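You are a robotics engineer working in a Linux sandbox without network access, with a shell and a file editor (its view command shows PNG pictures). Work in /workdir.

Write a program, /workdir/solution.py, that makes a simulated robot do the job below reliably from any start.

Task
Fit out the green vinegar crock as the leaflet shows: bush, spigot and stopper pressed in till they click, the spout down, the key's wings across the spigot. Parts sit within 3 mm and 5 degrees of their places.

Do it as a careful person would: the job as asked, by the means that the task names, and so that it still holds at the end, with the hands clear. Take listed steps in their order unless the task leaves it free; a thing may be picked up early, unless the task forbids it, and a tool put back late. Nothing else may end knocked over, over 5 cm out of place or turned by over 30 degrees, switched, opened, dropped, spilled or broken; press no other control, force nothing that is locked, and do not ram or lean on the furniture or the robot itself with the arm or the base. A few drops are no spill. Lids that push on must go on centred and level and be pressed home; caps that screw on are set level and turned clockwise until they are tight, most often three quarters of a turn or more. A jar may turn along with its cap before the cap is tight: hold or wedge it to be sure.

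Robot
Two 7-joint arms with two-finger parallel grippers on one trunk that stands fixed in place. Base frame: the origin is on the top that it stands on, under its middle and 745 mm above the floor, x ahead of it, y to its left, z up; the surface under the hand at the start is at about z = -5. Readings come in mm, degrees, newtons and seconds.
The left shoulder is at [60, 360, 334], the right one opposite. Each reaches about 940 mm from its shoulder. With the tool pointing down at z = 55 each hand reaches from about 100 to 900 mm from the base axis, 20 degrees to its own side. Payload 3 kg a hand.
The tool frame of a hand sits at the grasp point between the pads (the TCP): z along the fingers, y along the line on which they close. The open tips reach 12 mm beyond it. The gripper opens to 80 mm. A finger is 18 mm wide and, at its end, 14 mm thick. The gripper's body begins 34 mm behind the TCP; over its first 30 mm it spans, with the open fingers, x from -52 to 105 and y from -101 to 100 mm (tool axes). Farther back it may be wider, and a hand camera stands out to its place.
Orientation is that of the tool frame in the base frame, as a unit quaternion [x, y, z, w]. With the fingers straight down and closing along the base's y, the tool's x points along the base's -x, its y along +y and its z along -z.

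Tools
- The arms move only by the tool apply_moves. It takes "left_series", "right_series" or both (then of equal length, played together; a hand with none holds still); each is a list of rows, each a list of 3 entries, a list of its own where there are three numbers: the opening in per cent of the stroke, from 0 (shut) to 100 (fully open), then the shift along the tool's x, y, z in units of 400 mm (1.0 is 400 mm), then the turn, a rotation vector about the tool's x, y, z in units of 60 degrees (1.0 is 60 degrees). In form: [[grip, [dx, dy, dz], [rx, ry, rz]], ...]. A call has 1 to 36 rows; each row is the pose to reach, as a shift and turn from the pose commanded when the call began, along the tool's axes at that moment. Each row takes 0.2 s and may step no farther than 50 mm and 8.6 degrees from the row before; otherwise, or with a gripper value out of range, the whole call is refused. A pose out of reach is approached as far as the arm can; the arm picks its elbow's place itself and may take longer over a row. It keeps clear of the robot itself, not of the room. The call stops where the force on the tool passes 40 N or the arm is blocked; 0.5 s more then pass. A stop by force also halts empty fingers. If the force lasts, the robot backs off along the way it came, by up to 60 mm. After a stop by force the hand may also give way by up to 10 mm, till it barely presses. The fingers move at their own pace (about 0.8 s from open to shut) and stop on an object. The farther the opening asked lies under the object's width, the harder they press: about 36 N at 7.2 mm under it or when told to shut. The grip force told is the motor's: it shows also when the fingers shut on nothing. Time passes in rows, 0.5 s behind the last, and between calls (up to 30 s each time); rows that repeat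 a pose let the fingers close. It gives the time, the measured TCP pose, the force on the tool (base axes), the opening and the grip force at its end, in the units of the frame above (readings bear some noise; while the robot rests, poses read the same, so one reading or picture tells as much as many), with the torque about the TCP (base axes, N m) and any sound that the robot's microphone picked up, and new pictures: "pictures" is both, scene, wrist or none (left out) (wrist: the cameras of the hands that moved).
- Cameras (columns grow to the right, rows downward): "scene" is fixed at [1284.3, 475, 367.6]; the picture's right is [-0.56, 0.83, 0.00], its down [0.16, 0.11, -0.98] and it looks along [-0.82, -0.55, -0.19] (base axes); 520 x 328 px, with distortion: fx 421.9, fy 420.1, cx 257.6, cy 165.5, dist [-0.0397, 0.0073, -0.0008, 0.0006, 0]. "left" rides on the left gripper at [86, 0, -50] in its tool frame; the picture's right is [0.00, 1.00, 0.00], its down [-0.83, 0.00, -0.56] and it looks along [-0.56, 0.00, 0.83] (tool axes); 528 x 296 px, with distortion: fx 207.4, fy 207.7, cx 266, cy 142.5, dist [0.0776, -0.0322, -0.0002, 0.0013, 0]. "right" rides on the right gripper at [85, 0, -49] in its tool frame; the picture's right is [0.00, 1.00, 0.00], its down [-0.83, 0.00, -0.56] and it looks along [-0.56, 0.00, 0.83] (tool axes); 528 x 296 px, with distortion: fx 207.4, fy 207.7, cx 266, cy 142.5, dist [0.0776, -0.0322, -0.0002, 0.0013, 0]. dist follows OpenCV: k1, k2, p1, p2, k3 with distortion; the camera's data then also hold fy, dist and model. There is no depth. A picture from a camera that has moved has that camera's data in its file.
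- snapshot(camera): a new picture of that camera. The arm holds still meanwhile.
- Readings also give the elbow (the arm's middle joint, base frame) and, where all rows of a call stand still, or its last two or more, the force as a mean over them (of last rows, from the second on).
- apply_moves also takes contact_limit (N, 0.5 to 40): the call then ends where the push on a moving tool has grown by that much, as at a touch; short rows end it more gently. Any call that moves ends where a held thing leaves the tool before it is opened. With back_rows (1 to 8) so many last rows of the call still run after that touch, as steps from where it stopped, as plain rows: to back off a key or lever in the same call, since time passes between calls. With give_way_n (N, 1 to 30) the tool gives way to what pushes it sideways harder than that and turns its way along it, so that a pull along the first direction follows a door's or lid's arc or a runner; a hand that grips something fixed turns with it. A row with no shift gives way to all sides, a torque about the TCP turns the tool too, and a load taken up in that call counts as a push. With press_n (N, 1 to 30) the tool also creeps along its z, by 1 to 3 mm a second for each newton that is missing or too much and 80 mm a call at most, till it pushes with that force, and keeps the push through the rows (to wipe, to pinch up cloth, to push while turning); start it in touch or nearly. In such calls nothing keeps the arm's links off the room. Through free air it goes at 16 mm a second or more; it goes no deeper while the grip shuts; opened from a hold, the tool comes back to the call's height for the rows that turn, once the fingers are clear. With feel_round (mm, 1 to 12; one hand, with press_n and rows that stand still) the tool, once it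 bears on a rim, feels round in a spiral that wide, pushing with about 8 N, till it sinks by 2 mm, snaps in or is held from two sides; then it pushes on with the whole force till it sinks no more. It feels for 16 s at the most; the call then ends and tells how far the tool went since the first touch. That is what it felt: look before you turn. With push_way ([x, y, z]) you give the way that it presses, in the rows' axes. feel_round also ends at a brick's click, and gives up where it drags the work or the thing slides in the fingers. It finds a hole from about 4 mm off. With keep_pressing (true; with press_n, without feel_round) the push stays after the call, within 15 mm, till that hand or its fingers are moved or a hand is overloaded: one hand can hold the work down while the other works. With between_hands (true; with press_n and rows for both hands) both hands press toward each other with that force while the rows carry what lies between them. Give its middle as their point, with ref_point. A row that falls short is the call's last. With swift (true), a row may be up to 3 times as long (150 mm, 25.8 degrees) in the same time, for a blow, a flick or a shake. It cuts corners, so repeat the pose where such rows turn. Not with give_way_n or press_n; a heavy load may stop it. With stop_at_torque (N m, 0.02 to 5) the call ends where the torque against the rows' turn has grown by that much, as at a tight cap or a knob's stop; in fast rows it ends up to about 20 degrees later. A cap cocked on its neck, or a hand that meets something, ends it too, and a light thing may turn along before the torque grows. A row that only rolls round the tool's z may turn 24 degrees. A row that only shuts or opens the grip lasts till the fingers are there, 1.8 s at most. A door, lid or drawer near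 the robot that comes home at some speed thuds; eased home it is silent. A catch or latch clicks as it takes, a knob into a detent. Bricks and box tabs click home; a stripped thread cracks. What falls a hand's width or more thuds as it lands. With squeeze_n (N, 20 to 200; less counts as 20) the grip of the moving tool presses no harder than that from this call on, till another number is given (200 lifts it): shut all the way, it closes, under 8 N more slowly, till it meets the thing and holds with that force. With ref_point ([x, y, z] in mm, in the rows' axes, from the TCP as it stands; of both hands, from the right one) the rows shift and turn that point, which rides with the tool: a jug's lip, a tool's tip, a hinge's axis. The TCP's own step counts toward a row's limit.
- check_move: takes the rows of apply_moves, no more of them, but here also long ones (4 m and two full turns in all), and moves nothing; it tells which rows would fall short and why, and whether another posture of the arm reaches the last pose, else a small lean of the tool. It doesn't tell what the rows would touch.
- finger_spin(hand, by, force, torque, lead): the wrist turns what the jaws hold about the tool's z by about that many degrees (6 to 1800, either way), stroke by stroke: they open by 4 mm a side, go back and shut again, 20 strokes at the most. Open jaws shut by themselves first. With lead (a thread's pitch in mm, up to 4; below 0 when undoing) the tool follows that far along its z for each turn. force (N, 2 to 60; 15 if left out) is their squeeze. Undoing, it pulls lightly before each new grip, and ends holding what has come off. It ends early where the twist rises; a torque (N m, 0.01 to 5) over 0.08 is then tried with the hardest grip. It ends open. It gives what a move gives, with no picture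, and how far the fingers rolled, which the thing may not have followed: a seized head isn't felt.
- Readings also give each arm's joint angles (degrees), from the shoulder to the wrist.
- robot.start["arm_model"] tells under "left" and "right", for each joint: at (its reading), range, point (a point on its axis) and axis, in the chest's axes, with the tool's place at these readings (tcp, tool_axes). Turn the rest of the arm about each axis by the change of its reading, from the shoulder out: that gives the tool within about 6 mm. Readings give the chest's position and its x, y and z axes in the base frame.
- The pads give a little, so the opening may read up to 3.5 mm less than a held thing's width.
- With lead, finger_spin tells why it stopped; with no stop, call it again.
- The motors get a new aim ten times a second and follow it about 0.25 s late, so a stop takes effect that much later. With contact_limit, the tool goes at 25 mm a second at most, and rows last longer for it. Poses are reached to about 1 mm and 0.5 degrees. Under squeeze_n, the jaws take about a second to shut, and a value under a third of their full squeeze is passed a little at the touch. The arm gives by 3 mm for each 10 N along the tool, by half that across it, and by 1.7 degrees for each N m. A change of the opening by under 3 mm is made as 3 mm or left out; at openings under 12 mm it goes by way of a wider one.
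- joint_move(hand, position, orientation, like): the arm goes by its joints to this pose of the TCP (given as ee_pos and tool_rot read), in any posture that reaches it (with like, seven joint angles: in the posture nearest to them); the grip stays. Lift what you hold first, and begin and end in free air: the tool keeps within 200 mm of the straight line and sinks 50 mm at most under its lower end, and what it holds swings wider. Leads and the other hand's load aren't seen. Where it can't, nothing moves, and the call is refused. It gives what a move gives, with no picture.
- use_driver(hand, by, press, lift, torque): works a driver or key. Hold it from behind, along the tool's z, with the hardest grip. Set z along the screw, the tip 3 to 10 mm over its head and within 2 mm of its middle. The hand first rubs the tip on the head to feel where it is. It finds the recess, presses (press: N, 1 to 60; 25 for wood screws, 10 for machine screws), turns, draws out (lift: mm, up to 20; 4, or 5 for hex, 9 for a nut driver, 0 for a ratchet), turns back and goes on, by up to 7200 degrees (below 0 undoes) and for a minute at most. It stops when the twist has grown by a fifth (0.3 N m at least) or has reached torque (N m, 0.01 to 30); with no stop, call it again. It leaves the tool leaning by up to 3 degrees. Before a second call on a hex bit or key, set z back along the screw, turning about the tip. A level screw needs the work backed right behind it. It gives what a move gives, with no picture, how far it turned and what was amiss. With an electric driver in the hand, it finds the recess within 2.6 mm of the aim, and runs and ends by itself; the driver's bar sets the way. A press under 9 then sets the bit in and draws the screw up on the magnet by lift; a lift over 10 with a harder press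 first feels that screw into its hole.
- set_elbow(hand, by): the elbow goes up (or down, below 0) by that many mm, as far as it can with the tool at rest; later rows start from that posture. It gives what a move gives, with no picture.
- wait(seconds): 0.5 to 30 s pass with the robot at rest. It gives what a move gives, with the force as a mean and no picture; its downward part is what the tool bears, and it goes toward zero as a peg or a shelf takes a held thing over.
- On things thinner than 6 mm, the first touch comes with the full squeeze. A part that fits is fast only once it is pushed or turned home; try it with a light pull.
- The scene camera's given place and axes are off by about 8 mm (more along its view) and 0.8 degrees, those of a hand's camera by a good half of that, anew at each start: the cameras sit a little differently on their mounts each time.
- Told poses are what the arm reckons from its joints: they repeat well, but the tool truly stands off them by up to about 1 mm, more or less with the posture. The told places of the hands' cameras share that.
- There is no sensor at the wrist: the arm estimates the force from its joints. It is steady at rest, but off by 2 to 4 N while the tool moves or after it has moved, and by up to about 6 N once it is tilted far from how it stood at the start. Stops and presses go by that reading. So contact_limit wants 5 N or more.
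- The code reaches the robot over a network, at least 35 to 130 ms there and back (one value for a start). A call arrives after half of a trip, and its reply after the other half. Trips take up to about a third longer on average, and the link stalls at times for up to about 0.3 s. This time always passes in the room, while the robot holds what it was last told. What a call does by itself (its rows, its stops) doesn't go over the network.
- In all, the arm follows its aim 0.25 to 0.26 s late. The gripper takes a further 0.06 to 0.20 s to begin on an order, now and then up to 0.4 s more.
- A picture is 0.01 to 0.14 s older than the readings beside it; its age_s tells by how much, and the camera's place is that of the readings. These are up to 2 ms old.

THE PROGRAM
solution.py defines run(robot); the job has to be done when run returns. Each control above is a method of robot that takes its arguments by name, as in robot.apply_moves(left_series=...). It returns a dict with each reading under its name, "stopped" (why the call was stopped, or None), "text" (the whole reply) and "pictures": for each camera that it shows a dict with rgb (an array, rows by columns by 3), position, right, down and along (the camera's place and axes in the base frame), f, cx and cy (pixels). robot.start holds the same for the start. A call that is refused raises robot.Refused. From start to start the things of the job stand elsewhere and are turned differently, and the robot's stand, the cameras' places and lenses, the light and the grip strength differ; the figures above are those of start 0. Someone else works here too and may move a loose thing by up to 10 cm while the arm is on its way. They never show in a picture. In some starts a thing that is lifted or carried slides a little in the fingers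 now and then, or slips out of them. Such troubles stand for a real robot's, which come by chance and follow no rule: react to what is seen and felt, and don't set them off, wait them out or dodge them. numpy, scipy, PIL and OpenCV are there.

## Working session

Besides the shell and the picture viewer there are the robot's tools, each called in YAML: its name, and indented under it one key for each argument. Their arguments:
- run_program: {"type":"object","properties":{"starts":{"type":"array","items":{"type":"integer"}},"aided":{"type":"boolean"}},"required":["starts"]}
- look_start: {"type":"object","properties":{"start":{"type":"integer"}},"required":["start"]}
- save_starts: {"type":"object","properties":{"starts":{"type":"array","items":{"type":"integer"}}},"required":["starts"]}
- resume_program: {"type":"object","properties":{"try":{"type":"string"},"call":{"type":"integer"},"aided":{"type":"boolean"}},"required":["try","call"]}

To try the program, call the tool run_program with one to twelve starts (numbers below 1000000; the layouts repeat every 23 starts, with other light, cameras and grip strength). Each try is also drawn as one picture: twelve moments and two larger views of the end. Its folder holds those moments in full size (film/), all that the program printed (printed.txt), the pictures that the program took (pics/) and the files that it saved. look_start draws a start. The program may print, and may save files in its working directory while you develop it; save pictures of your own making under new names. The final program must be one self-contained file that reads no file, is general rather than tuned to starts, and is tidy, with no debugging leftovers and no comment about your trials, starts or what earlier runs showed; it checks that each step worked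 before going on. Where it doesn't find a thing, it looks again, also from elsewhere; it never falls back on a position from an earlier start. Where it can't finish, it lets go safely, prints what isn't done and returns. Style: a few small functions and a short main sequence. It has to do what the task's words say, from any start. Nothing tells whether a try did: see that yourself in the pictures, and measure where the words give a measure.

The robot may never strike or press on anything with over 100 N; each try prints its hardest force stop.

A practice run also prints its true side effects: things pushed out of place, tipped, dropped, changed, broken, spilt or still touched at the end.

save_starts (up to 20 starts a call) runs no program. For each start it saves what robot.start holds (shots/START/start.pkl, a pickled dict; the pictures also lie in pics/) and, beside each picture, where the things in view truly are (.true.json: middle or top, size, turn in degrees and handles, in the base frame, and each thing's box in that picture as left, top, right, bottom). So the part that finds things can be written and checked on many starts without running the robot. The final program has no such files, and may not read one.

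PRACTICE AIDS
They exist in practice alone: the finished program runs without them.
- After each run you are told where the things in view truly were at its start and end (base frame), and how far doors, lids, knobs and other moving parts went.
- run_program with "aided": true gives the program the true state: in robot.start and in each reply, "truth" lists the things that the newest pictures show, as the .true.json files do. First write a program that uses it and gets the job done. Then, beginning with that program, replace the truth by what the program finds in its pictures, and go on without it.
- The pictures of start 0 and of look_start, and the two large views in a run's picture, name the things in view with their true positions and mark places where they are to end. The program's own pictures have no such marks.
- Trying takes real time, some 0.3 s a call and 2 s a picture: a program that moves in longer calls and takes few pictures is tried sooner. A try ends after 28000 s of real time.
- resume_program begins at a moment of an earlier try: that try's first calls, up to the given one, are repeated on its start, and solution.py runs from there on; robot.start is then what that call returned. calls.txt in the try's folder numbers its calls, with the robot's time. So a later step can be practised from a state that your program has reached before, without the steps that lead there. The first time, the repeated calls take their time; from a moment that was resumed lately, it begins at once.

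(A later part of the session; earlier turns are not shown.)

```bash
cd /workdir && ls && cat mk.sh lg && wc -l src/*.py && cat src/a_geom.py src/b_models.py
```

```text
__pycache__
lg
lib0.py
mk.sh
pics
runs
shots
solution.py
src
start0
t1.py
t2.py
tools
v
#!/bin/bash
cd /workdir; cat src/a_geom.py src/b_models.py src/c_view.py src/d_find.py src/e_arm.py src/f_task.py src/y_truth.py "$@" src/z_dbg.py > solution.py; python3 -m py_compile solution.py
#!/bin/bash
# short view of a run's log
grep -E "${2:-^#|heard|stopped|out of reach|feel_round}" /workdir/runs/$1*/log.txt | sed -E 's/apply_moves //; s/, .push_way.: \[[^]]*\]//; s/; the commanded pose.*//; s/the force on the tool changed by as much as was asked/TOUCH/; s/ +/ /g; s/CHECK //' | cut -c1-${3:-260}
  120 src/a_geom.py
   81 src/b_models.py
  136 src/c_view.py
  108 src/d_find.py
  221 src/e_arm.py
  202 src/f_task.py
   15 src/y_truth.py
   33 src/z_dbg.py
  916 total
"""Fit out the vinegar crock: bush, spigot, key, grate, lid, filling cup and stopper, in the leaflet's order.

Every thing has a solid model. Its pose is found by fitting the model's edges to the pictures of the hand
cameras. Lengths are in mm, angles in degrees, poses are 4 x 4 matrices.
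"""
import heapq
import itertools
from dataclasses import dataclass
from functools import cached_property

import cv2
import numpy as np
from numpy.linalg import inv, norm
from scipy.optimize import least_squares
from scipy.spatial import cKDTree
from scipy.spatial.transform import Rotation


# ---------------------------------------------------------------- poses

def pose(x=0.0, y=0.0, z=0.0, roll=0.0, pitch=0.0, yaw=0.0):
    return frame(Rotation.from_euler("xyz", [roll, pitch, yaw], degrees=True).as_matrix(), [x, y, z])


def frame(axes, origin):
    result = np.eye(4)
    result[:3, :3], result[:3, 3] = axes, origin
    return result


def apply(at, points):
    return np.asarray(points, float) @ at[:3, :3].T + at[:3, 3]


def turn_between(a, b):
    """The rotation vector from a to b, in a's axes."""
    return Rotation.from_matrix(a[:3, :3].T @ b[:3, :3]).as_rotvec(degrees=True)


def gap(a, b):
    return norm(a[:3, 3] - b[:3, 3])


def heading(vector):
    return np.degrees(np.arctan2(vector[1], vector[0]))


def angle(a, b):
    return np.degrees(np.arccos(np.clip(np.dot(a, b), -1, 1)))


def unit(vectors):
    return vectors / np.maximum(norm(vectors, axis=-1, keepdims=True), 1e-9)


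def blend(a, b, share):
    turn = Rotation.from_rotvec(share * turn_between(a, b), degrees=True).as_matrix()
    return frame(a[:3, :3] @ turn, a[:3, 3] + share * (b[:3, 3] - a[:3, 3]))


# ---------------------------------------------------------------- solid models

class Solid:
    """A profile of (radius, height) corners, listed anticlockwise, swept round the z axis of `at`.

    With `slab`, the section is a rectangle that is so many times as long in x as in y.
    """

    def __init__(self, profile, at=pose(), slab=None):
        self.at, self.slab = at, slab
        profile = np.array(profile, float)
        self.low = profile[:, 1].min() - 1
        cells = np.round((profile - [0, self.low]) * 4).astype(np.int32)
        self.mask = cv2.fillPoly(np.zeros(cells.max(0)[::-1] + 3, np.uint8), [cells], 1)
        if slab:
            section = np.array([[slab, 1], [-slab, 1], [-slab, -1], [slab, -1]])
        else:
            turns = np.radians(np.arange(0, 360, 7.5 if profile[:, 0].max() > 14 else 15))
            section = np.c_[np.cos(turns), np.sin(turns)]
        rings = apply(at, [np.c_[r * section, np.full(len(section), z)] for r, z in profile])
        above, beside = np.roll(rings, -1, 0), np.roll(rings, -1, 1)
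        faces = unit(np.cross(np.roll(above, -1, 1) - rings, above - beside))
        spacing = max(2, norm(np.ptp(rings, axis=(0, 1))) / 30)
        edges = []
        for ends, others in ((beside, np.roll(faces, 1, 0)), (above, np.roll(faces, 1, 1))):
            for a, b, one, other in zip(*(v.reshape(-1, 3) for v in (rings, ends, faces, others))):
                if norm(b - a) > 0.1 and norm(one) > 0.5 and norm(other) > 0.5 and one @ other < 0.99999:
                    count = max(1, round(norm(b - a) / spacing))
                    edges += [(a + (b - a) * (i + 0.5) / count, unit(b - a), one, other) for i in range(count)]
        self.edges, self.bands = np.array(edges), np.concatenate([rings, above], 1)

    def contains(self, points):
        x, y, z = np.moveaxis(apply(inv(self.at), points), -1, 0)
        radius = np.maximum(abs(x) / self.slab, abs(y)) if self.slab else np.hypot(x, y)
        rows = np.clip(np.round((z - self.low) * 4), 0, self.mask.shape[0] - 1).astype(int)
        return self.mask[rows, np.minimum(np.round(radius * 4), self.mask.shape[1] - 1).astype(int)] > 0


def hidden(points, eye, bodies):
    """Which points lie behind one of the (model, pose) bodies, seen from the eye."""
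    rays = points[:, None] + unit(eye - points)[:, None] * np.geomspace(1.5, 190, 30)[:, None]
    result = np.zeros(len(points), bool)
    for model, at in bodies:
        local = apply(inv(at), rays)
        for solid in model:
            result |= solid.contains(local).any(1)
    return result


def outline(model, at, eye, others=()):
    """Points and directions of the silhouettes and creases that the eye sees."""
    points, along, one, other = np.concatenate([solid.edges for solid in model]).transpose(1, 0, 2)
    to_eye = apply(inv(at), eye) - points
    sees_one, sees_other = (one * to_eye).sum(1) > 0, (other * to_eye).sum(1) > 0
    keep = np.flatnonzero((sees_one != sees_other) | (sees_one & ((one * other).sum(1) < 0.8)))
    lifted = apply(at, points[keep] + 0.4 * unit(one[keep] + other[keep]))
    keep = keep[~hidden(lifted, eye, [(model, at), *others])]
    return points[keep], along[keep]


@dataclass(eq=False)
class Thing:
    """Something in the workplace; `at` is its pose while that is known."""
    name: str
    tint: tuple
    model: list
    turns: tuple = (0,)         # turns about its z axis that leave it looking the same
    at: np.ndarray = None

    @cached_property
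    def cloud(self):
        return np.concatenate([solid.edges[:, 0] for solid in self.model])


@dataclass(eq=False)
class Part(Thing):
    """A thing that goes into its host along its own -z."""
    host: Thing = None
    seat: np.ndarray = None     # its place, in the host's frame
    depth: float = 0            # how far it goes in
    snaps: bool = False
    handle: tuple = None        # where the fingers take it
    width: float = 0            # its width there
    fitted: bool = False


# Tints as log(red / green) and log(blue / green), taken from the board's.
GREY, GREEN, CREAM = (0, 0), (-0.3, -0.58), (0.1, -0.16)
CORK, BOXWOOD, OAK, ROSEWOOD = (0.25, -0.36), (0.25, -0.51), (0.3, -0.45), (0.29, -0.18)
ROUND = tuple(range(0, 360, 30))
BOARD = Thing("board", GREY, [
    Solid([(0, -12), (450, -12), (450, 0), (0, 0)], slab=170 / 450),
    Solid([(6, 0), (14, 0), (14, 18), (6, 18)], pose(70, 300)),
    Solid([(6, 0), (16, 0), (16, 18), (6, 18)], pose(80, -330)),
    Solid([(0, 0), (17, 0), (17, 21), (0, 21)], pose(49, -200), slab=0.25),
    Solid([(0, 0), (11, 0), (11, 33), (0, 33)], pose(31, 210), slab=0.45),
    Solid([(0, 0), (11, 0), (11, 19), (0, 19)], pose(75, 210), slab=0.9)])
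CROCK = Thing("crock", GREEN, [
    Solid([(0, 36), (56, 36), (71.6, 60), (80, 90), (81, 120), (79.3, 145), (69, 165), (58.3, 185), (60, 210),
           (51.8, 210), (49.3, 207), (49.3, 152), (42, 152), (42, 140), (0, 140)]),
    Solid([(13.4, 70), (23.8, 70), (20, 97), (15, 97), (13.4, 95)], pose(z=80, pitch=90))])
BUSH = Part("bush", CORK, [
    Solid([(7.2, -18), (12.2, -18), (13, -16.5), (13, 0), (16.2, 0), (15.6, 16), (8.8, 16), (7.2, 14)])],
    ROUND, host=CROCK, seat=pose(97, 0, 80, pitch=90), depth=18, snaps=True, handle=(0, 0, 13), width=32)
SPIGOT = Part("spigot", BOXWOOD, [
    Solid([(0, -26), (6, -26), (7, -24.5), (7, 0), (11, 0), (9.3, 20), (6.9, 20), (6.9, 54), (0, 58)]),
    Solid([(0, -13), (12.4, -13), (12.4, 14), (6.9, 14), (5.4, 12), (5.4, -10), (0, -10)],
          pose(z=29, pitch=-90)),
    Solid([(0, -6), (5, -4), (6.9, 0), (6.6, 13.5), (0, 13.5)], pose(4, 0, 56, pitch=71))],
    host=BUSH, seat=pose(z=16), depth=26, snaps=True, handle=(0, 0, 29), width=25)
KEY = Part("key", ROSEWOOD, [
    Solid([(0, 0), (4, 0), (4.9, 1.5), (4.9, 23), (8, 23), (8, 26), (0, 26)]),
    Solid([(0, 26), (18.6, 26), (18.6, 43.5), (0, 43.5)], slab=3.4 / 18.6)],
    (0, 180), host=SPIGOT, seat=pose(9, 0, 29, pitch=-90), depth=23, handle=(0, 0, 35), width=38)
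GRATE = Part("grate", OAK, [
    Solid([(0, 0), (47, 0), (48.2, 1.5), (48.2, 7.5), (6.5, 7.5), (6.5, 28), (8.4, 32), (8.4, 52), (0, 52)])],
    ROUND, host=CROCK, seat=pose(z=152), depth=58, handle=(0, 0, 42), width=16)
LID = Part("lid", GREEN, [
    Solid([(5.8, 10), (43, 10), (43, 0), (48, 0), (48, 10), (60.5, 10), (61, 14), (17.6, 25.5), (16, 40),
           (8.2, 40), (5.8, 38)])],
    ROUND, host=CROCK, seat=pose(z=200), depth=10, handle=(0, 0, 33.5), width=34)
CUP = Part("cup", CREAM, [
    Solid([(0, 0), (4.5, 0), (5.5, 1.5), (5.5, 24), (19.5, 44.6), (21.1, 64), (18.1, 64), (16.7, 62),
           (16.7, 47), (0, 47)])],
    ROUND, host=LID, seat=pose(z=16), depth=24, handle=(0, 0, 55), width=41)
STOPPER = Part("stopper", ROSEWOOD, [
    Solid([(0, 0), (15, 0), (16.2, 1.5), (16.2, 14), (20.8, 14), (20.8, 17.5), (10, 21.5), (11, 33.5),
           (6, 37), (0, 37)])],
    ROUND, host=CUP, seat=pose(z=50), depth=14, snaps=True, handle=(0, 0, 30.5), width=21)
PARTS = [BUSH, SPIGOT, KEY, GRATE, LID, CUP, STOPPER]

# The hand in the tool's frame: a pad's outline and a finger's hulls (y from the jaw's face), and covering spheres.
PAD = [(9, -1.2, 9.3), (9, 9.4, 9.4), (9, 9.5, -5.3), (-9, 8.6, -5.2), (-9, 0, -5.3)]
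FINGER = [[(10.5, -1.5, 11), (10.5, 16, 11), (10.5, -1.5, -7), (10.5, 17, -7)],
          [(12, 7, -6), (12, 17, -6), (12, 5, -40), (12, 34, -40)]]
HAND = np.array([(x, y, z, 12) for x in (-20, 20) for y in range(-90, 91, 30) for z in (-46, -88)]
                + [(-40, 0, -46, 12), (-40, 0, -88, 12), (86, 0, -54, 21), (55, 0, -75, 18)]
                + [(0, 0, z, 56) for z in (-140, -200, -260)], float)
DOWN = pose(roll=180)
```

```bash
cd /workdir && cat src/c_view.py src/d_find.py
```

```text
# ---------------------------------------------------------------- seeing

class View:
    """One picture of a hand camera, with the camera's pose corrected by its mount."""

    def __init__(self, picture, tool, opening, mount=pose(), load=None, hold=None):
        axes = Rotation.from_matrix(np.column_stack([picture[k] for k in ("right", "down", "along")])).as_matrix()
        self.at = frame(axes, picture["position"]) @ mount
        self.eye, self.tool, self.opening, self.lens = self.at[:3, 3], tool, opening, picture
        rgb = cv2.GaussianBlur(np.asarray(picture["rgb"], np.float32), (0, 0), 0.6)
        self.contrast = rgb @ np.float32([[0.33, 1.5, 1], [0.33, -1.5, 1], [0.33, 0, -2]])
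        self.light = cv2.GaussianBlur(rgb.mean(2), (0, 0), 3) + 15
        self.tint = np.log(rgb + 6) @ np.float32([[1, 0], [-1, -1], [0, 1]])
        self.likenesses = {}
        self.clear = np.pad(np.ones(np.subtract(rgb.shape[:2], 6), np.uint8), 3)
        for side, piece in itertools.product((1, -1), FINGER):
            corners = [(x * edge, side * (opening / 2 + y), z) for x, y, z in piece for edge in (1, -1)]
            cv2.fillConvexPoly(self.clear, cv2.convexHull(np.int32(self.project(apply(tool, corners)))), 0)
        for solid in load.model if load else []:
            for band in self.project(apply(tool @ hold, solid.bands)):
                hull = cv2.convexHull(np.int32(band))
                cv2.polylines(cv2.fillConvexPoly(self.clear, hull, 0), [hull], True, 0, 7)

    def project(self, points):
        x, y, z = np.moveaxis(apply(inv(self.at), points), -1, 0)
        x, y = x / np.maximum(z, 1), y / np.maximum(z, 1)
        k1, k2, p1, p2, k3 = self.lens["dist"]
        r = np.minimum(x * x + y * y, 2.2)
        scale = 1 + r * (k1 + r * (k2 + r * k3)) + np.clip(2 * (p1 * y + p2 * x), -0.1, 0.1)
        return np.stack([(x * scale + p2 * r) * self.lens["f"] + self.lens["cx"],
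                         (y * scale + p1 * r) * self.lens["fy"] + self.lens["cy"]], -1)

    def bodies(self, but):
        """The models and poses of what else may stand in the way."""
        return [(thing.model, thing.at) for thing in (CROCK, *PARTS) if thing is not but and thing.at is not None]

    def likeness(self, tint):
        """How well each pixel matches the tint, from 0 to 1. The board serves as a grey card."""
        if tint not in self.likenesses:
            grey = np.exp(-(norm(self.tint - (-0.03, -0.08), axis=2) / 0.14) ** 4) * self.clear
            if tint == GREY:
                return grey
            card = self.project(apply(BOARD.at, np.mgrid[-165:166:5, -445:446:5, 0:1].reshape(3, -1).T))[None]
            card = sample(self.tint, card)[sample(grey, card) > 0.3]
            seen = self.tint - (np.median(card, 0) if len(card) > 50 else (-0.03, -0.08))
            strength = seen @ tint / np.dot(tint, tint)
            astray = norm(seen - strength[..., None] * tint, axis=2) / (0.05 + 0.15 * norm(tint))
            window = np.interp(strength, [0.25, 0.6, 1.5, 2], [0, 1, 1, 0])
            self.likenesses[tint] = np.float32(window * np.exp(-astray ** 2) * self.clear)
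        return self.likenesses[tint]

    def shows(self, tint, point, radius):
        """Whether anything of that tint lies near the point in the picture."""
        spot = np.zeros_like(self.clear)
        size = int(radius * self.lens["f"] / norm(point - self.eye))
        cv2.circle(spot, np.int32(np.clip(self.project(point), -9999, 9999)), size, 1, -1)
        return (self.likeness(tint)[spot > 0] > 0.6).sum() > 15

    def across(self, points, along):
        """The picture's direction across each edge."""
        return unit(self.project(points + 0.2 * along) - self.project(points))[:, ::-1] * [1, -1]

    def edges_near(self, pixels, across, reach):
        """How far across each pixel the likeliest edge lies, and how clear it is (0 to 1)."""
        steps = np.arange(-reach - 1, reach + 1.1, 0.5)
        line = sample(self.contrast, pixels[:, None] + across[:, None] * steps[:, None], cv2.INTER_CUBIC)
        slope = norm(line[:, 2:] - line[:, :-2], axis=2) / sample(self.light, pixels[:, None]).clip(1)
        before, here, after = slope[:, :-2], slope[:, 1:-1], slope[:, 2:]
        peaks = here * (here >= before) * (here > after)
        best = np.arange(len(pixels)), np.argmax(peaks * np.exp(-(steps[2:-2] / reach) ** 2), 1)
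        fine = 0.25 * (after - before)[best] / np.maximum((2 * here - before - after)[best], 1e-6)
        clarity = np.clip((peaks[best] - 0.03) / 0.15, 0, 1) * sample(self.clear, pixels[:, None])[:, 0]
        return steps[2:-2][best[1]] + np.clip(fine, -0.5, 0.5), clarity


def sample(image, pixels, mode=cv2.INTER_NEAREST):
    return cv2.remap(image, np.float32(np.clip(pixels, -9, 9999)), None, mode)


def nudge(change):
    return frame(Rotation.from_rotvec(change[3:], degrees=True).as_matrix(), change[:3])


def fit_edges(sets, moved, spread, reach, start):
    """The change that best lays edges onto the pictures' edges, and the share of edges that then agree.

    `sets` holds (view, points, directions); `moved(change)` is the points' pose; `spread` is how large each
    of the six changes is likely to be.
    """
    found, seen = [], 0
    for view, points, along in sets:
        at = moved(start)
        pixels, across = view.project(apply(at, points)), view.across(apply(at, points), along @ at[:3, :3].T)
        shift, clarity = view.edges_near(pixels, across, reach)
        seen += int(sample(view.clear, pixels[None]).sum())
        found.append((view, points, across, (pixels * across).sum(1) + shift, clarity))

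    def misses(change):
        at = moved(change)
        return np.concatenate([(view.project(apply(at, points)) * across).sum(1) - aim
                               for view, points, across, aim, _ in found])

    clarity, change, spread = np.concatenate([f[-1] for f in found]), np.array(start), np.maximum(spread, 1e-4)
    for _ in range(3):
        miss = misses(change)
        rates = np.array([(misses(change + 0.01 * e) - miss) / 0.01 for e in np.eye(6)])
        weight = clarity / (1 + (3 * miss / reach) ** 2)
        change -= np.linalg.solve((rates * weight) @ rates.T + np.diag(spread ** -2.0),
                                  (rates * weight) @ miss + change / spread ** 2)
    return change, (clarity * (abs(misses(change)) < 0.8)).sum() / max(seen, 20)


def pad_edges(opening):
    corners = np.array([[(x, side * (opening / 2 + y), z) for x, y, z in PAD] for side in (1, -1)])
    shares, sides = np.linspace(0.2, 0.8, 8)[:, None, None, None], np.diff(corners, axis=1)
    return (corners[:, :-1] + shares * sides).reshape(-1, 3), unit(shares * sides).reshape(-1, 3)


def find_mount(shots):
    """How the camera truly sits on the hand, from the finger pads' outline in (picture, tool, opening) shots."""
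    views = [View(*shot) for shot in shots]
    hands = np.array([inv(view.at) @ view.tool for view in views])
    hand = frame(Rotation.from_matrix(hands[:, :3, :3]).mean().as_matrix(), hands[:, :3, 3].mean(0))
    for view in views:
        view.at, view.clear = pose(), np.ones_like(view.clear)
    sets, tries = [(view, *pad_edges(view.opening)) for view in views], []
    for start in itertools.product((-6.0, 0, 6), repeat=3):
        change = np.r_[start, 0, 0, 0]
        for reach in (10, 6, 3, 1.5):
            change, agree = fit_edges(sets, lambda c: inv(nudge(c)) @ hand, [5, 5, 5, 0, 0, 0.3], reach, change)
        tries.append((agree, change))
    agree, change = max(tries, key=lambda t: t[0])
    note("mount", change, agree)
    return nudge(change)


def refine(thing, at, views, spread, axes=pose(), reaches=(4, 2.5, 1.5)):
    """The thing's pose after fitting its edges, shifted and turned along these axes, and how well they agree."""
    pivot, change, agree = frame(axes[:3, :3], at[:3, 3]), np.zeros(6), 0
    spin = np.r_[0, 0, 0, at[:3, 2] @ axes[:3, :3]] * (thing.turns is ROUND)

    def moved(change):
        return pivot @ nudge(change - spin * (spin @ change)) @ inv(pivot) @ at

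    for reach in reaches:
        sets = [(view, *outline(thing.model, moved(change), view.eye, view.bodies(thing))) for view in views]
        if sets := [edges for edges in sets if len(edges[1])]:
            change, agree = fit_edges(sets, moved, spread, reach, change)
    return moved(change), agree


def slide(thing, at, view, radius):
    """Slide the thing level, by about the radius at most, to where its silhouette best covers its colour."""
    middle = apply(at, thing.cloud.mean(0))
    rates = (view.project(middle + np.eye(3)[:2]) - view.project(middle)).T
    bands = [band for solid in thing.model for band in view.project(apply(at, solid.bands))]
    pixels = np.concatenate(bands)
    if angle(unit(middle - view.eye), view.at[:3, 2]) > 58:
        return 0, at
    border, reach = int(min(np.ptp(pixels, axis=0).mean() / 7, 12)) + 2, int(radius * norm(rates, 2))
    low = np.floor(pixels.min(0)) - border
    size = np.int32(np.ceil(pixels.max(0)) + border - low + 1)
    fine = np.zeros(3 * size[::-1], np.float32)
    for band in bands:
        cv2.fillConvexPoly(fine, cv2.convexHull(np.int32(3 * (band - low) + 1.5)), 1)
    mask = cv2.resize(fine, size, interpolation=cv2.INTER_AREA)
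    around = cv2.dilate(mask, cv2.getStructuringElement(cv2.MORPH_ELLIPSE, (2 * border + 1,) * 2))
    around -= cv2.dilate(mask, np.ones((3, 3)))
    like, clear = (cv2.warpAffine(np.float32(image), np.c_[np.eye(2), reach - low], size + 2 * reach)
                   for image in (view.likeness(thing.tint), view.clear))
    scores = cv2.matchTemplate(like, mask - around * min(1, mask.sum() / around.sum()), cv2.TM_CCORR)
    scores /= np.maximum(cv2.matchTemplate(clear, mask, cv2.TM_CCORR), 0.7 * mask.sum())
    _, score, _, best = cv2.minMaxLoc(scores)
    return score, pose(*np.linalg.lstsq(rates, np.subtract(best, reach))[0]) @ at


def find(thing, views, rests, spots, radius, spread):
    """The best of these resting poses near any of the spots, and how sure it is (0 to 2)."""
    room, tries = Room(thing), []
    for view, spot in itertools.product(views, spots):
        if view.shows(thing.tint, [*spot, rests[0][2, 3] + 20], 1.5 * radius + 20):
            tries += [(*slide(thing, pose(*spot) @ rest, view, radius), view) for rest in rests]
    tries = [t for t in sorted(tries, key=lambda t: -t[0]) if t[0] > 0.15 and room.has_place(thing, t[1])]
    best = None, 0
    for _, at, view in tries[:8]:
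        at, agree = refine(thing, slide(thing, at, view, radius / 4)[1], [view], spread)
        best = max(best, (at, slide(thing, at, view, 0)[0] + agree), key=lambda b: b[1])
    return best


def find_board(views):
    """The board's pose, with x toward the edge that lies away from the robot."""
    rests = [pose(z=7, yaw=yaw) for yaw in range(-90, 90, 3)]
    at, _ = find(BOARD, views, rests, [(450, 0)], 350, [20, 20, 0, 0, 0, 3])
    if at is None:
        raise Trouble("the parts board is not in sight")
    at, agree = refine(BOARD, at, views, [20, 20, 5, 0, 0, 3], reaches=(12, 6, 3, 1.5))
    note("board", agree)
    if agree < 0.3:
        raise Trouble("the parts board is not in sight")
    return at


def find_crock(views):
    spots = apply(BOARD.at, list(itertools.product((-80, 80), range(-320, 321, 160), [0])))[:, :2]
    at, sure = find(CROCK, views, [frame(BOARD.at[:3, :3], [0, 0, BOARD.at[2, 3]])], spots, 120, [9, 9, 3, 0, 0, 0])
    note("crock", sure)
    if sure < 0.9:
        raise Trouble("the crock is not in sight")
    at, _ = refine(CROCK, at, views, [5, 5, 5, 0, 0, 0])
    turned = [at @ pose(yaw=yaw) for yaw in range(0, 360, 3)]
    at = max(turned, key=lambda at: sum(slide(CROCK, at, view, 0)[0] for view in views))
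    return refine(CROCK, at, views, [5, 5, 5, 0, 0, 5])[0]


def resting(part):
    """The poses in which the part is laid out, over the board's origin."""
    upright = {BUSH: pose(z=22, pitch=90), SPIGOT: pose(z=32, pitch=90)}.get(part, pose())
    yaws = [0] if part.turns is ROUND and part is not BUSH else range(0, 360, 15)
    return [pose(z=BOARD.at[2, 3], yaw=yaw) @ upright for yaw in yaws]


def find_part(part, views):
    spots = apply(BOARD.at, list(itertools.product(range(-180, 181, 90), range(-450, 451, 90), [0])))[:, :2]
    at, sure = find(part, views, resting(part), spots, 60, [5, 5, 0, 0, 0, 10])
    note("find", part.name, sure)
    return at if sure > 0.9 else None


def track(thing, views):
    """The thing's pose in these new pictures: near where it was, or else wherever it has been moved to."""
    spread = [3, 3, 0, 0, 0, 0.5 if thing is CROCK else 5]
    cover, at = max((slide(thing, thing.at, view, 10) for view in views), key=lambda t: t[0])
    at, agree = max((refine(thing, start, views, spread) for start in (thing.at, at)), key=lambda t: t[1])
    note("track", thing.name, cover, agree)
    if cover > 0.25 and agree > 0.35:
        return at
    thing.at = thing.at if thing is CROCK else None
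    at = find_crock(views) if thing is CROCK else find_part(thing, views)
    if at is None:
        raise Trouble(f"the {thing.name} is no longer where it was")
    return at
```

```bash
cd /workdir && cat src/e_arm.py src/f_task.py
```

```text
# ---------------------------------------------------------------- moving

TRUNK = np.array([(-10, 0, z, 50 if z < 100 else 35) for z in range(0, 900, 30)], float)


class Trouble(Exception):
    """A step did not go as it should."""


def hand_spheres(tool, opening):
    fingers = [(0, side * (opening / 2 + y), z, r) for side in (1, -1) for y, z, r in ((7, 1, 9), (14, -20, 13))]
    spheres = np.r_[HAND, fingers]
    return np.c_[apply(tool, spheres[:, :3]), spheres[:, 3]]


def apart(spheres, others):
    return (norm(spheres[:, None, :3] - others[:, :3], axis=2) - spheres[:, 3:] - others[:, 3]).min()


class Room:
    """The free space round the things as they are now known, and before the leaflet that leans behind the board."""

    def __init__(self, *ignored):
        clouds = [apply(t.at, t.cloud[::3]) for t in (BOARD, CROCK, *PARTS) if t.at is not None and t not in ignored]
        if BOARD.at is not None:
            clouds.append(apply(BOARD.at, [(-180 - 0.56 * z, y, z) for y in range(-600, 601, 20)
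                                           for z in range(10, 271, 20)]))
        self.tree = cKDTree(np.concatenate([TRUNK[:, :3], *clouds]))

    def clearance(self, spheres):
        nearest = np.minimum(self.tree.query(spheres[:, :3])[0], spheres[:, 2] - BOARD.at[2, 3])
        return min((nearest - spheres[:, 3]).min(), apart(spheres, TRUNK))

    def has_place(self, thing, at):
        """Whether the thing could be there: on a rest above the board, or with nothing else at its middle."""
        cloud = apply(at, thing.cloud[::5])
        return thing not in PARTS or cloud[:, 2].min() > BOARD.at[2, 3] + 3 or self.tree.query(cloud.mean(0))[0] > 14


class Arm:
    def __init__(self, robot, side):
        self.robot, self.side, self.reply = robot, side, robot.start
        self.mount, self.grip, self.heard = pose(), self.read("gripper_width"), ""
        self.other = self.load = self.hold = None       # the other arm, the held part and its pose in the tool's frame
        self.shots = [(robot.start["pictures"][side], self.tool, self.grip)]
        model = robot.start["arm_model"][side]
        chest = frame(np.transpose(robot.start["chest axes"]), robot.start["chest position"])
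        self.zero, self.limits = np.array(model["at"]), np.transpose(model["range"]) + [[6], [-6]]
        self.pivots, self.axes = apply(chest, model["point"]), unit(np.array(model["axis"]) @ chest[:3, :3].T)
        self.tip = chest @ frame(np.transpose(model["tool_axes"]), model["tcp"])
        self.shoulder = self.pivots[0]
        self.home = pose(self.shoulder[0] + 380, self.shoulder[1] * 1.6, 430, 180, 0, 180)
        self.parked = np.r_[hand_spheres(self.home, 80), self.links(self.solve(self.home))]

    def read(self, name):
        return np.array(self.reply[f"{self.side}_{name}"], float)

    @property
    def tool(self):
        return frame(Rotation.from_quat(self.read("tool_rot")).as_matrix(), self.read("ee_pos"))

    def forward(self, joints):
        """The tool's pose and the joints' pivots and axes at these joint angles."""
        link, pivots, axes = np.eye(4), [], []
        turns = Rotation.from_rotvec(self.axes * (joints - self.zero)[:, None], degrees=True).as_matrix()
        for pivot, axis, turn in zip(self.pivots, self.axes, turns):
            pivots.append(apply(link, pivot))
            axes.append(link[:3, :3] @ axis)
            link = link @ frame(turn, pivot - turn @ pivot)
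        return link @ self.tip, np.array(pivots), np.array(axes)

    def solve(self, goal, joints=None):
        """Joint angles with the elbow up that reach the goal, near the given ones if any; else None."""
        if joints is None:
            joints = self.zero.copy()
            swing = heading(goal[:3, 3] - self.shoulder) - heading(self.tip[:3, 3] - self.shoulder)
            joints[0] += swing * self.axes[0, 2]
            joints[6] += (heading(goal[:3, 1]) - heading(self.tip[:3, 1]) - swing) * self.axes[6, 2]
            joints[6] -= 360 * round((joints[6] - self.limits[:, 6].mean()) / 360)
        for _ in range(40):
            tool, pivots, axes = self.forward(joints)
            error = np.r_[goal[:3, 3] - tool[:3, 3], 4 * tool[:3, :3] @ turn_between(tool, goal)]
            if norm(error) < 0.5:
                return joints if joints[3] > 36 else None
            rates = np.r_[np.radians(np.cross(axes, tool[:3, 3] - pivots)).T, 4 * axes.T] * [1, 1, 0.3, 1, 1, 1, 1]
            step = rates.T @ np.linalg.solve(rates @ rates.T + 0.05 * np.eye(6), error) * [1, 1, 0.3, 1, 1, 1, 1]
            joints = np.clip(joints + step / max(1, abs(step).max() / 15), *self.limits)
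        return None

    def links(self, joints):
        """Spheres (x, y, z, radius) that cover the arm, from its foot to its wrist."""
        _, pivots, axes = self.forward(joints)
        centres = np.r_[np.linspace(pivots[1] - [0, 0, 300], pivots[1], 4), np.linspace(pivots[1], pivots[3], 4)[1:3],
                        [pivots[k] + side * axes[k] for k in (1, 3, 5) for side in (60, -60)],
                        np.linspace(pivots[3], pivots[4], 6)[1:]]
        return np.c_[centres, [100, 80] + [62] * (len(centres) - 2)]

    def spheres(self):
        return np.r_[hand_spheres(self.tool, 80), self.links(self.read("joint angles"))]

    def strain(self, joints):
        """How awkward a posture is: joints near their ends, the elbow swung out or nearly straight."""
        room = np.minimum(joints - self.limits[0], self.limits[1] - joints)
        return np.clip(20 - room, 0, None).sum() + abs(joints[2]) / 3 + max(0, 75 - joints[3])

    def move(self, *goals, grip=None, step=45, rest=0, **options):
        """Go through the poses in straight lines; tells why it stopped early, if it did."""
        self.grip = self.grip if grip is None else grip
        path = []
        for a, b in zip((self.tool, *goals), goals):
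            count = int(max(gap(a, b) / step, norm(turn_between(a, b)) / 7.5)) + 1
            path += [blend(a, b, (i + 1) / count) for i in range(count)]
        path += [path[-1] if path else self.tool] * rest
        for first in range(0, len(path), 36):
            start = self.tool if first == 0 else path[first - 1]
            rows = [[float(np.clip(self.grip / 0.8, 0, 100)), ((inv(start) @ goal)[:3, 3] / 400).round(6).tolist(),
                     (turn_between(start, goal) / 60).round(6).tolist()] for goal in path[first:first + 36]]
            self.reply = self.robot.apply_moves(**{f"{self.side}_series": rows}, **options)
            self.heard += "".join(line for line in self.reply["text"].splitlines() if line.startswith("heard"))
            if self.reply["stopped"]:
                return self.reply["stopped"]
        return None

    def reach(self, *goals, **options):
        """Move through free air and make sure that the hand got there."""
        stopped = self.move(*goals, **options)
        if not stopped and 0.8 < gap(self.tool, goals[-1]) < 25:
            stopped = self.move(goals[-1], rest=1)
        if stopped or gap(self.tool, goals[-1]) > 4:
            raise Trouble(stopped or f"the {self.side} hand fell short by {gap(self.tool, goals[-1]):.0f} mm")

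    def look(self):
        """A new picture. The first few also serve to find the camera's mount."""
        shot = self.robot.snapshot(camera=self.side)["pictures"][self.side], self.tool, self.read("gripper_width")
        if len(self.shots) < 5 and self.load is None:
            self.shots.append(shot)
            self.mount = find_mount(self.shots)
        return View(*shot, self.mount, self.load, self.hold)


def tightness(clearance):
    return 400 / (clearance + 6) if clearance > 0 else np.inf


def crowding(room, hand):
    return tightness(room.clearance(hand[:len(HAND)])) + tightness(2 * room.clearance(hand[len(HAND):]) + 4)


def easiest(arms, goals, room, opening=80, avoid=None):
    """Yields (cost, arm, index) for the tool poses that an arm can take, the easiest first."""
    rough = [crowding(room, hand_spheres(goal, opening)) + angle(goal[:3, 2], [0, 0, -1]) / 2
             if goal[2, 2] < -0.2 else np.inf for goal in goals]
    queue = sorted((cost, False, i, k) for i, cost in enumerate(rough) for k in range(len(arms)))
    while queue and queue[0][0] < np.inf:
        cost, solved, i, k = heapq.heappop(queue)
        if solved:
            yield cost, arms[k], i
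        elif (joints := arms[k].solve(goals[i])) is not None:
            forearm = arms[k].links(joints)[8:]
            others = arms[k].other.parked if avoid is None else avoid
            cost += arms[k].strain(joints) + tightness(room.clearance(forearm))
            cost += tightness(apart(np.r_[forearm, hand_spheres(goals[i], opening)], others) - 5)
            cost += abs(goals[i][1, 3] - arms[k].shoulder[1]) / 30
            heapq.heappush(queue, (cost, True, i, k))


def raised(arm, at, joints, height):
    """A pose over this one at that height, set upright and drawn in as far as the arm needs, with its joints."""
    out = (at[:3, 3] - arm.shoulder)[:2]
    height = max(height, at[2, 3])
    easy = pose(*arm.shoulder[:2] + unit(out) * np.clip(norm(out), 350, 680), height, 180, 0, heading(at[:3, 1]) + 90)
    for share in np.linspace(0, 1, 6):
        high = blend(frame(at[:3, :3], [*at[:2, 3], height]), easy, share)
        if (solved := arm.solve(high, joints)) is not None:
            return high, solved
    raise Trouble(f"the {arm.side} arm finds no way up")


def travel(arm, goal, **options):
    """Go up as far as needed to pass everything, then across, then down to the goal."""
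    room, last, ways = Room(arm.load), arm.solve(goal), []
    load = np.empty((0, 3)) if arm.load is None else apply(arm.hold, arm.load.cloud[::20])
    for height in (130, 180, 230, 280, 330, 380, 430):
        up, first = raised(arm, arm.tool, arm.read("joint angles"), height)
        down, second = raised(arm, goal, last, height)
        postures = np.linspace(first, second, int(abs(second - first).max() / 7) + 2)
        tools = [arm.forward(joints)[0] for joints in postures]
        swept = np.concatenate([np.r_[hand_spheres(tool, 80), arm.links(joints)[8:], np.insert(apply(tool, load), 3, 0, 1)]
                                for tool, joints in zip(tools, postures)])
        ways.append((min(room.clearance(swept), apart(swept, arm.other.spheres())), [up, *tools[1:-1], down, goal]))
        if ways[-1][0] > 30:
            break
    clearance, way = max(ways, key=lambda w: w[0])
    note("travel", arm.side, len(ways), clearance)
    if clearance < 0:
        raise Trouble(f"the {arm.side} arm finds no free way")
    arm.reach(*way, **options)


def park(arm):
    """Put the arm out of the other one's way, elbow up."""
    home = arm.home
    if gap(arm.tool, home) > 20:
        travel(arm, home)
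    joints = arm.solve(home)
    if abs(joints - arm.read("joint angles")).max() > 15:
        arm.reply = arm.robot.joint_move(hand=arm.side, position=home[:3, 3].tolist(), like=joints.tolist(),
                                         orientation=Rotation.from_matrix(home[:3, :3]).as_quat().tolist())


def look_at(arms, point, distance, yaws=ROUND, slants=(0, 10)):
    """Take a picture of the point, from a camera so many degrees off the vertical over it."""
    goals = [pose(*point, pitch=slant, yaw=yaw) @ pose(z=distance, pitch=-34) @ DOWN @ pose(-86, 0, 50)
             for yaw in yaws for slant in slants]
    for _, arm, i in easiest(arms, goals, Room()):
        park(arm.other)
        travel(arm, goals[i], rest=1)
        return arm.look()
    raise Trouble("no camera can get there")


# ---------------------------------------------------------------- the job

def survey(arms):
    """Find the board, the crock and the parts, first from high up and then from closer by."""
    views = []
    for arm in arms:
        arm.reach(pose(420, arm.shoulder[1] * 0.55, 460, yaw=180) @ pose(pitch=-28) @ DOWN, grip=80, rest=1)
        views.append(arm.look())
    BOARD.at = find_board(views)
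    place_crock(find_crock(views))
    views = [look_at(arms, apply(BOARD.at, [0, 280, 0]), 360)]
    front = heading(CROCK.at[:3, 0]) + np.array([-30, 0, 30])
    view = look_at(arms, apply(CROCK.at, [30, 0, 180]), 200, yaws=front, slants=(30, 40))
    at, agree = refine(CROCK, track(CROCK, [view]), [view], [5, 5, 5, 0, 0, 5])
    place_crock(at)
    BOARD.at[2, 3] = at[2, 3]
    check(CROCK, "close", agree)
    views += [view, look_at(arms, apply(BOARD.at, [0, -280, 0]), 360)]
    for part in sorted(PARTS, key=lambda part: -np.ptp(part.cloud, axis=0).prod()):
        part.at = find_part(part, views)
        check(part, "survey")


def place_crock(at):
    """Note where the crock stands, and with it the parts that are fitted."""
    for part in PARTS:
        if part.fitted:
            part.at = at @ inv(CROCK.at) @ part.at
    CROCK.at = at


def seats(part):
    return [part.host.at @ part.seat @ pose(yaw=turn) for turn in part.turns]


def plan_grasp(part, arms):
    """The arm and the tool's pose on the part that suit both where it lies and where it goes."""
    choices = list(itertools.product(part.turns, range(-100, 61, 10)))
    grasps = [pose(yaw=turn) @ pose(*part.handle, pitch=lean) @ DOWN @ pose(z=-2.5) for turn, lean in choices]
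    room, setting, best = Room(part), {}, (np.inf, None, None)
    for cost, arm, i in easiest(arms, [part.at @ grasp for grasp in grasps], room, part.width + 24):
        if cost > best[0] - min(setting.values(), default=0) + 20:
            break
        kind = arm, choices[i][1]
        if kind not in setting:
            goals = [seat @ grasps[i] for seat in seats(part)]
            setting[kind] = next(easiest([arm], goals, room, part.width + 14), [np.inf])[0]
        best = min(best, (cost + setting[kind], arm, grasps[i]), key=lambda b: b[0])
    if best[1] is None:
        raise Trouble(f"no hand can take the {part.name} as it lies")
    note("plan", part.name, best[0], best[1].side, angle(best[2][:3, 2], [0, 0, -1]))
    return best[1:]


def pick(part, arms):
    """Take the part, following it if it is moved meanwhile; gives the arm that holds it."""
    for _ in range(4):
        arm, grasp = plan_grasp(part, arms)
        park(arm.other)
        planned = part.at @ grasp
        travel(arm, pose(z=75) @ planned, grip=80, rest=1)
        part.at = track(part, [arm.look()])
        check(part, "hover")
        if gap(planned, part.at @ grasp) < 15 and norm(turn_between(planned, part.at @ grasp)) < 20:
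            planned = part.at @ grasp
            arm.reach(pose(z=40) @ planned, grip=part.width + 24, step=15, rest=2)
            part.at = track(part, [arm.look()])
            check(part, "near")
            if gap(planned, part.at @ grasp) < 4:
                break
    else:
        raise Trouble(f"the {part.name} does not stay put")
    take(arm, part.at @ grasp, part.width)
    arm.load, arm.hold, part.at = part, inv(grasp), None
    held(arm, [arm.look()], "closed")
    arm.reach(pose(z=50) @ arm.tool, step=12)
    return arm


def take(arm, goal, width):
    """Come down on the goal and shut the fingers on something that wide."""
    if arm.move(pose(z=25) @ goal, goal, contact_limit=10):
        raise Trouble(f"the {arm.side} hand met something on its way down")
    arm.move(grip=0, rest=5, squeeze_n=60)
    if abs(arm.read("gripper_width") - width) > 4:
        raise Trouble(f"the {arm.side} hand did not get a proper grip")


def held(arm, views, label):
    part = arm.load
    for view in views:
        view = View(view.lens, view.tool, view.opening, arm.mount)
        at, agree = refine(part, view.tool @ arm.hold, [view], [2, 0.3, 2, 0.3, 3, 1], view.tool)
        seen = inv(view.tool) @ at
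        note("held", label, seen[:3, 3] - arm.hold[:3, 3], arm.hold[:3, :3] @ turn_between(arm.hold, seen), agree)
    check(part, "in hand", at=arm.tool @ arm.hold)


def steady_crock(arm, work):
    """Pinch the crock's rim and hold it down, clear of the other arm when that works at this pose."""
    poses = [pose(z=z) @ work @ pose(y=y) for y, z in ((0, 0), (-50, 40), (50, 40), (0, 100))]
    busy = np.concatenate([arm.other.spheres()] + [np.r_[hand_spheres(at, 80), arm.other.links(joints)]
                                                   for at in poses if (joints := arm.other.solve(at)) is not None])
    grasps = [pose(yaw=side) @ pose(54.5, 0, 201, yaw=flip) @ pose(pitch=lean) @ DOWN
              for side in ROUND[2:-1] for flip in (0, 180) for lean in range(-45, 46, 15)]
    for cost, _, i in easiest([arm], [CROCK.at @ grasp for grasp in grasps], Room(), 44, avoid=busy):
        note("steady", cost, grasps[i][:3, 3], grasps[i][:3, 2])
        planned = CROCK.at @ grasps[i]
        travel(arm, pose(z=50) @ planned, grip=44, rest=1)
        place_crock(track(CROCK, [arm.look()]))
        check(CROCK, "rim")
        if gap(planned, CROCK.at @ grasps[i]) > 15:
            raise Trouble("the crock has been moved")
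        take(arm, CROCK.at @ grasps[i], 11)
        arm.move(rest=6, press_n=15, push_way=(-arm.tool[2, :3]).tolist(), keep_pressing=True)
        return
    raise Trouble("there is no room to hold the crock")


def aim(arm, turn):
    """Look at the seat and at the held part from two sides; gives the tool's pose that seats the part."""
    part = arm.load
    near = pose(z=35) @ seats(part)[turn] @ pose(z=part.depth + 10) @ inv(arm.hold)
    travel(arm, near)
    views = []
    for side in (50, -50):
        arm.move(near @ pose(y=side), step=25, rest=1)
        views.append(arm.look())
    arm.reach(near, step=25)
    held(arm, views, "aim")
    place_crock(track(CROCK, views))
    check(CROCK, "aim")
    if part.host is not CROCK:
        part.host.at, agree = refine(part.host, part.host.at, views, [2, 2, 0.2, 0, 0, 0])
        check(part.host, "aim", agree)
    return seats(part)[turn] @ inv(arm.hold)


def push_in(arm, goal, out):
    """Bring the held part into its seat, feeling for the hole if it lands on the rim, and snap it home."""
    part, way = arm.load, (-out @ goal[:3, :3]).tolist()

    def short():
        note("short", (arm.tool[:3, 3] - goal[:3, 3]) @ CROCK.at[:3, :3], arm.read("wrist_force") @ CROCK.at[:3, :3])
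        return (arm.tool[:3, 3] - goal[:3, 3]) @ out

    arm.reach(pose(*out * (part.depth + 6)) @ goal, step=12, rest=1)
    check(part, "before", at=arm.tool @ arm.hold, look=arm)
    arm.heard = ""
    arm.move(pose(*-out * (3 if part.snaps else 1)) @ goal, step=3, contact_limit=7)
    if short() > 4:
        arm.move(rest=10, press_n=8, feel_round=4, push_way=way)
    for force in (12, 18, 24, 30) if part.snaps else ():
        if "snap" in arm.heard or "click" in arm.heard or short() > 6:
            break
        arm.move(rest=8, press_n=force, push_way=way)
    if short() > 4 or (part.snaps and "snap" not in arm.heard and "click" not in arm.heard):
        raise Trouble(f"the {part.name} did not go home")
    if part.snaps:
        arm.move(rest=6, press_n=2, push_way=way)


def let_go(arm, out=(0, 0, 0)):
    arm.load = None
    arm.move(grip=arm.read("gripper_width") + 16, rest=4)
    away = pose(*np.multiply(out, 12)) @ arm.tool
    arm.move(away, pose(z=55) @ away, step=12)
    arm.move(grip=80, rest=2)


def insert(arm):
    part = arm.load
    goals = [seat @ inv(arm.hold) for seat in seats(part)]
    _, _, turn = next(easiest([arm], goals, Room(), part.width + 14))
    if part in (BUSH, SPIGOT):
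        steady_crock(arm.other, goals[turn])
    goal = aim(arm, turn)
    seat = seats(part)[turn]
    push_in(arm, goal, seat[:3, 2])
    let_go(arm, seat[:3, 2])
    if part in (BUSH, SPIGOT):
        arm.other.move(rest=5, press_n=1, push_way=(-arm.other.tool[2, :3]).tolist())
        let_go(arm.other)
        park(arm.other)
    part.at, part.fitted = seat, True
    view = arm.look()
    place_crock(track(CROCK, [view]))
    check(CROCK, "after")
    check(part, "nominal")
    at, agree = refine(part, part.at, [view], [0.3, 0.3, 3, 0.2, 0.2, 5], part.at)
    note("seated", (inv(part.at) @ at)[:3, 3], turn_between(part.at, at), agree)


def run(robot):
    arms = left, right = Arm(robot, "left"), Arm(robot, "right")
    left.other, right.other = right, left
    survey(arms)
    for part in PARTS:
        note("=====", part.name)
        insert(pick(part, arms))
    for arm in arms:
        park(arm)
```

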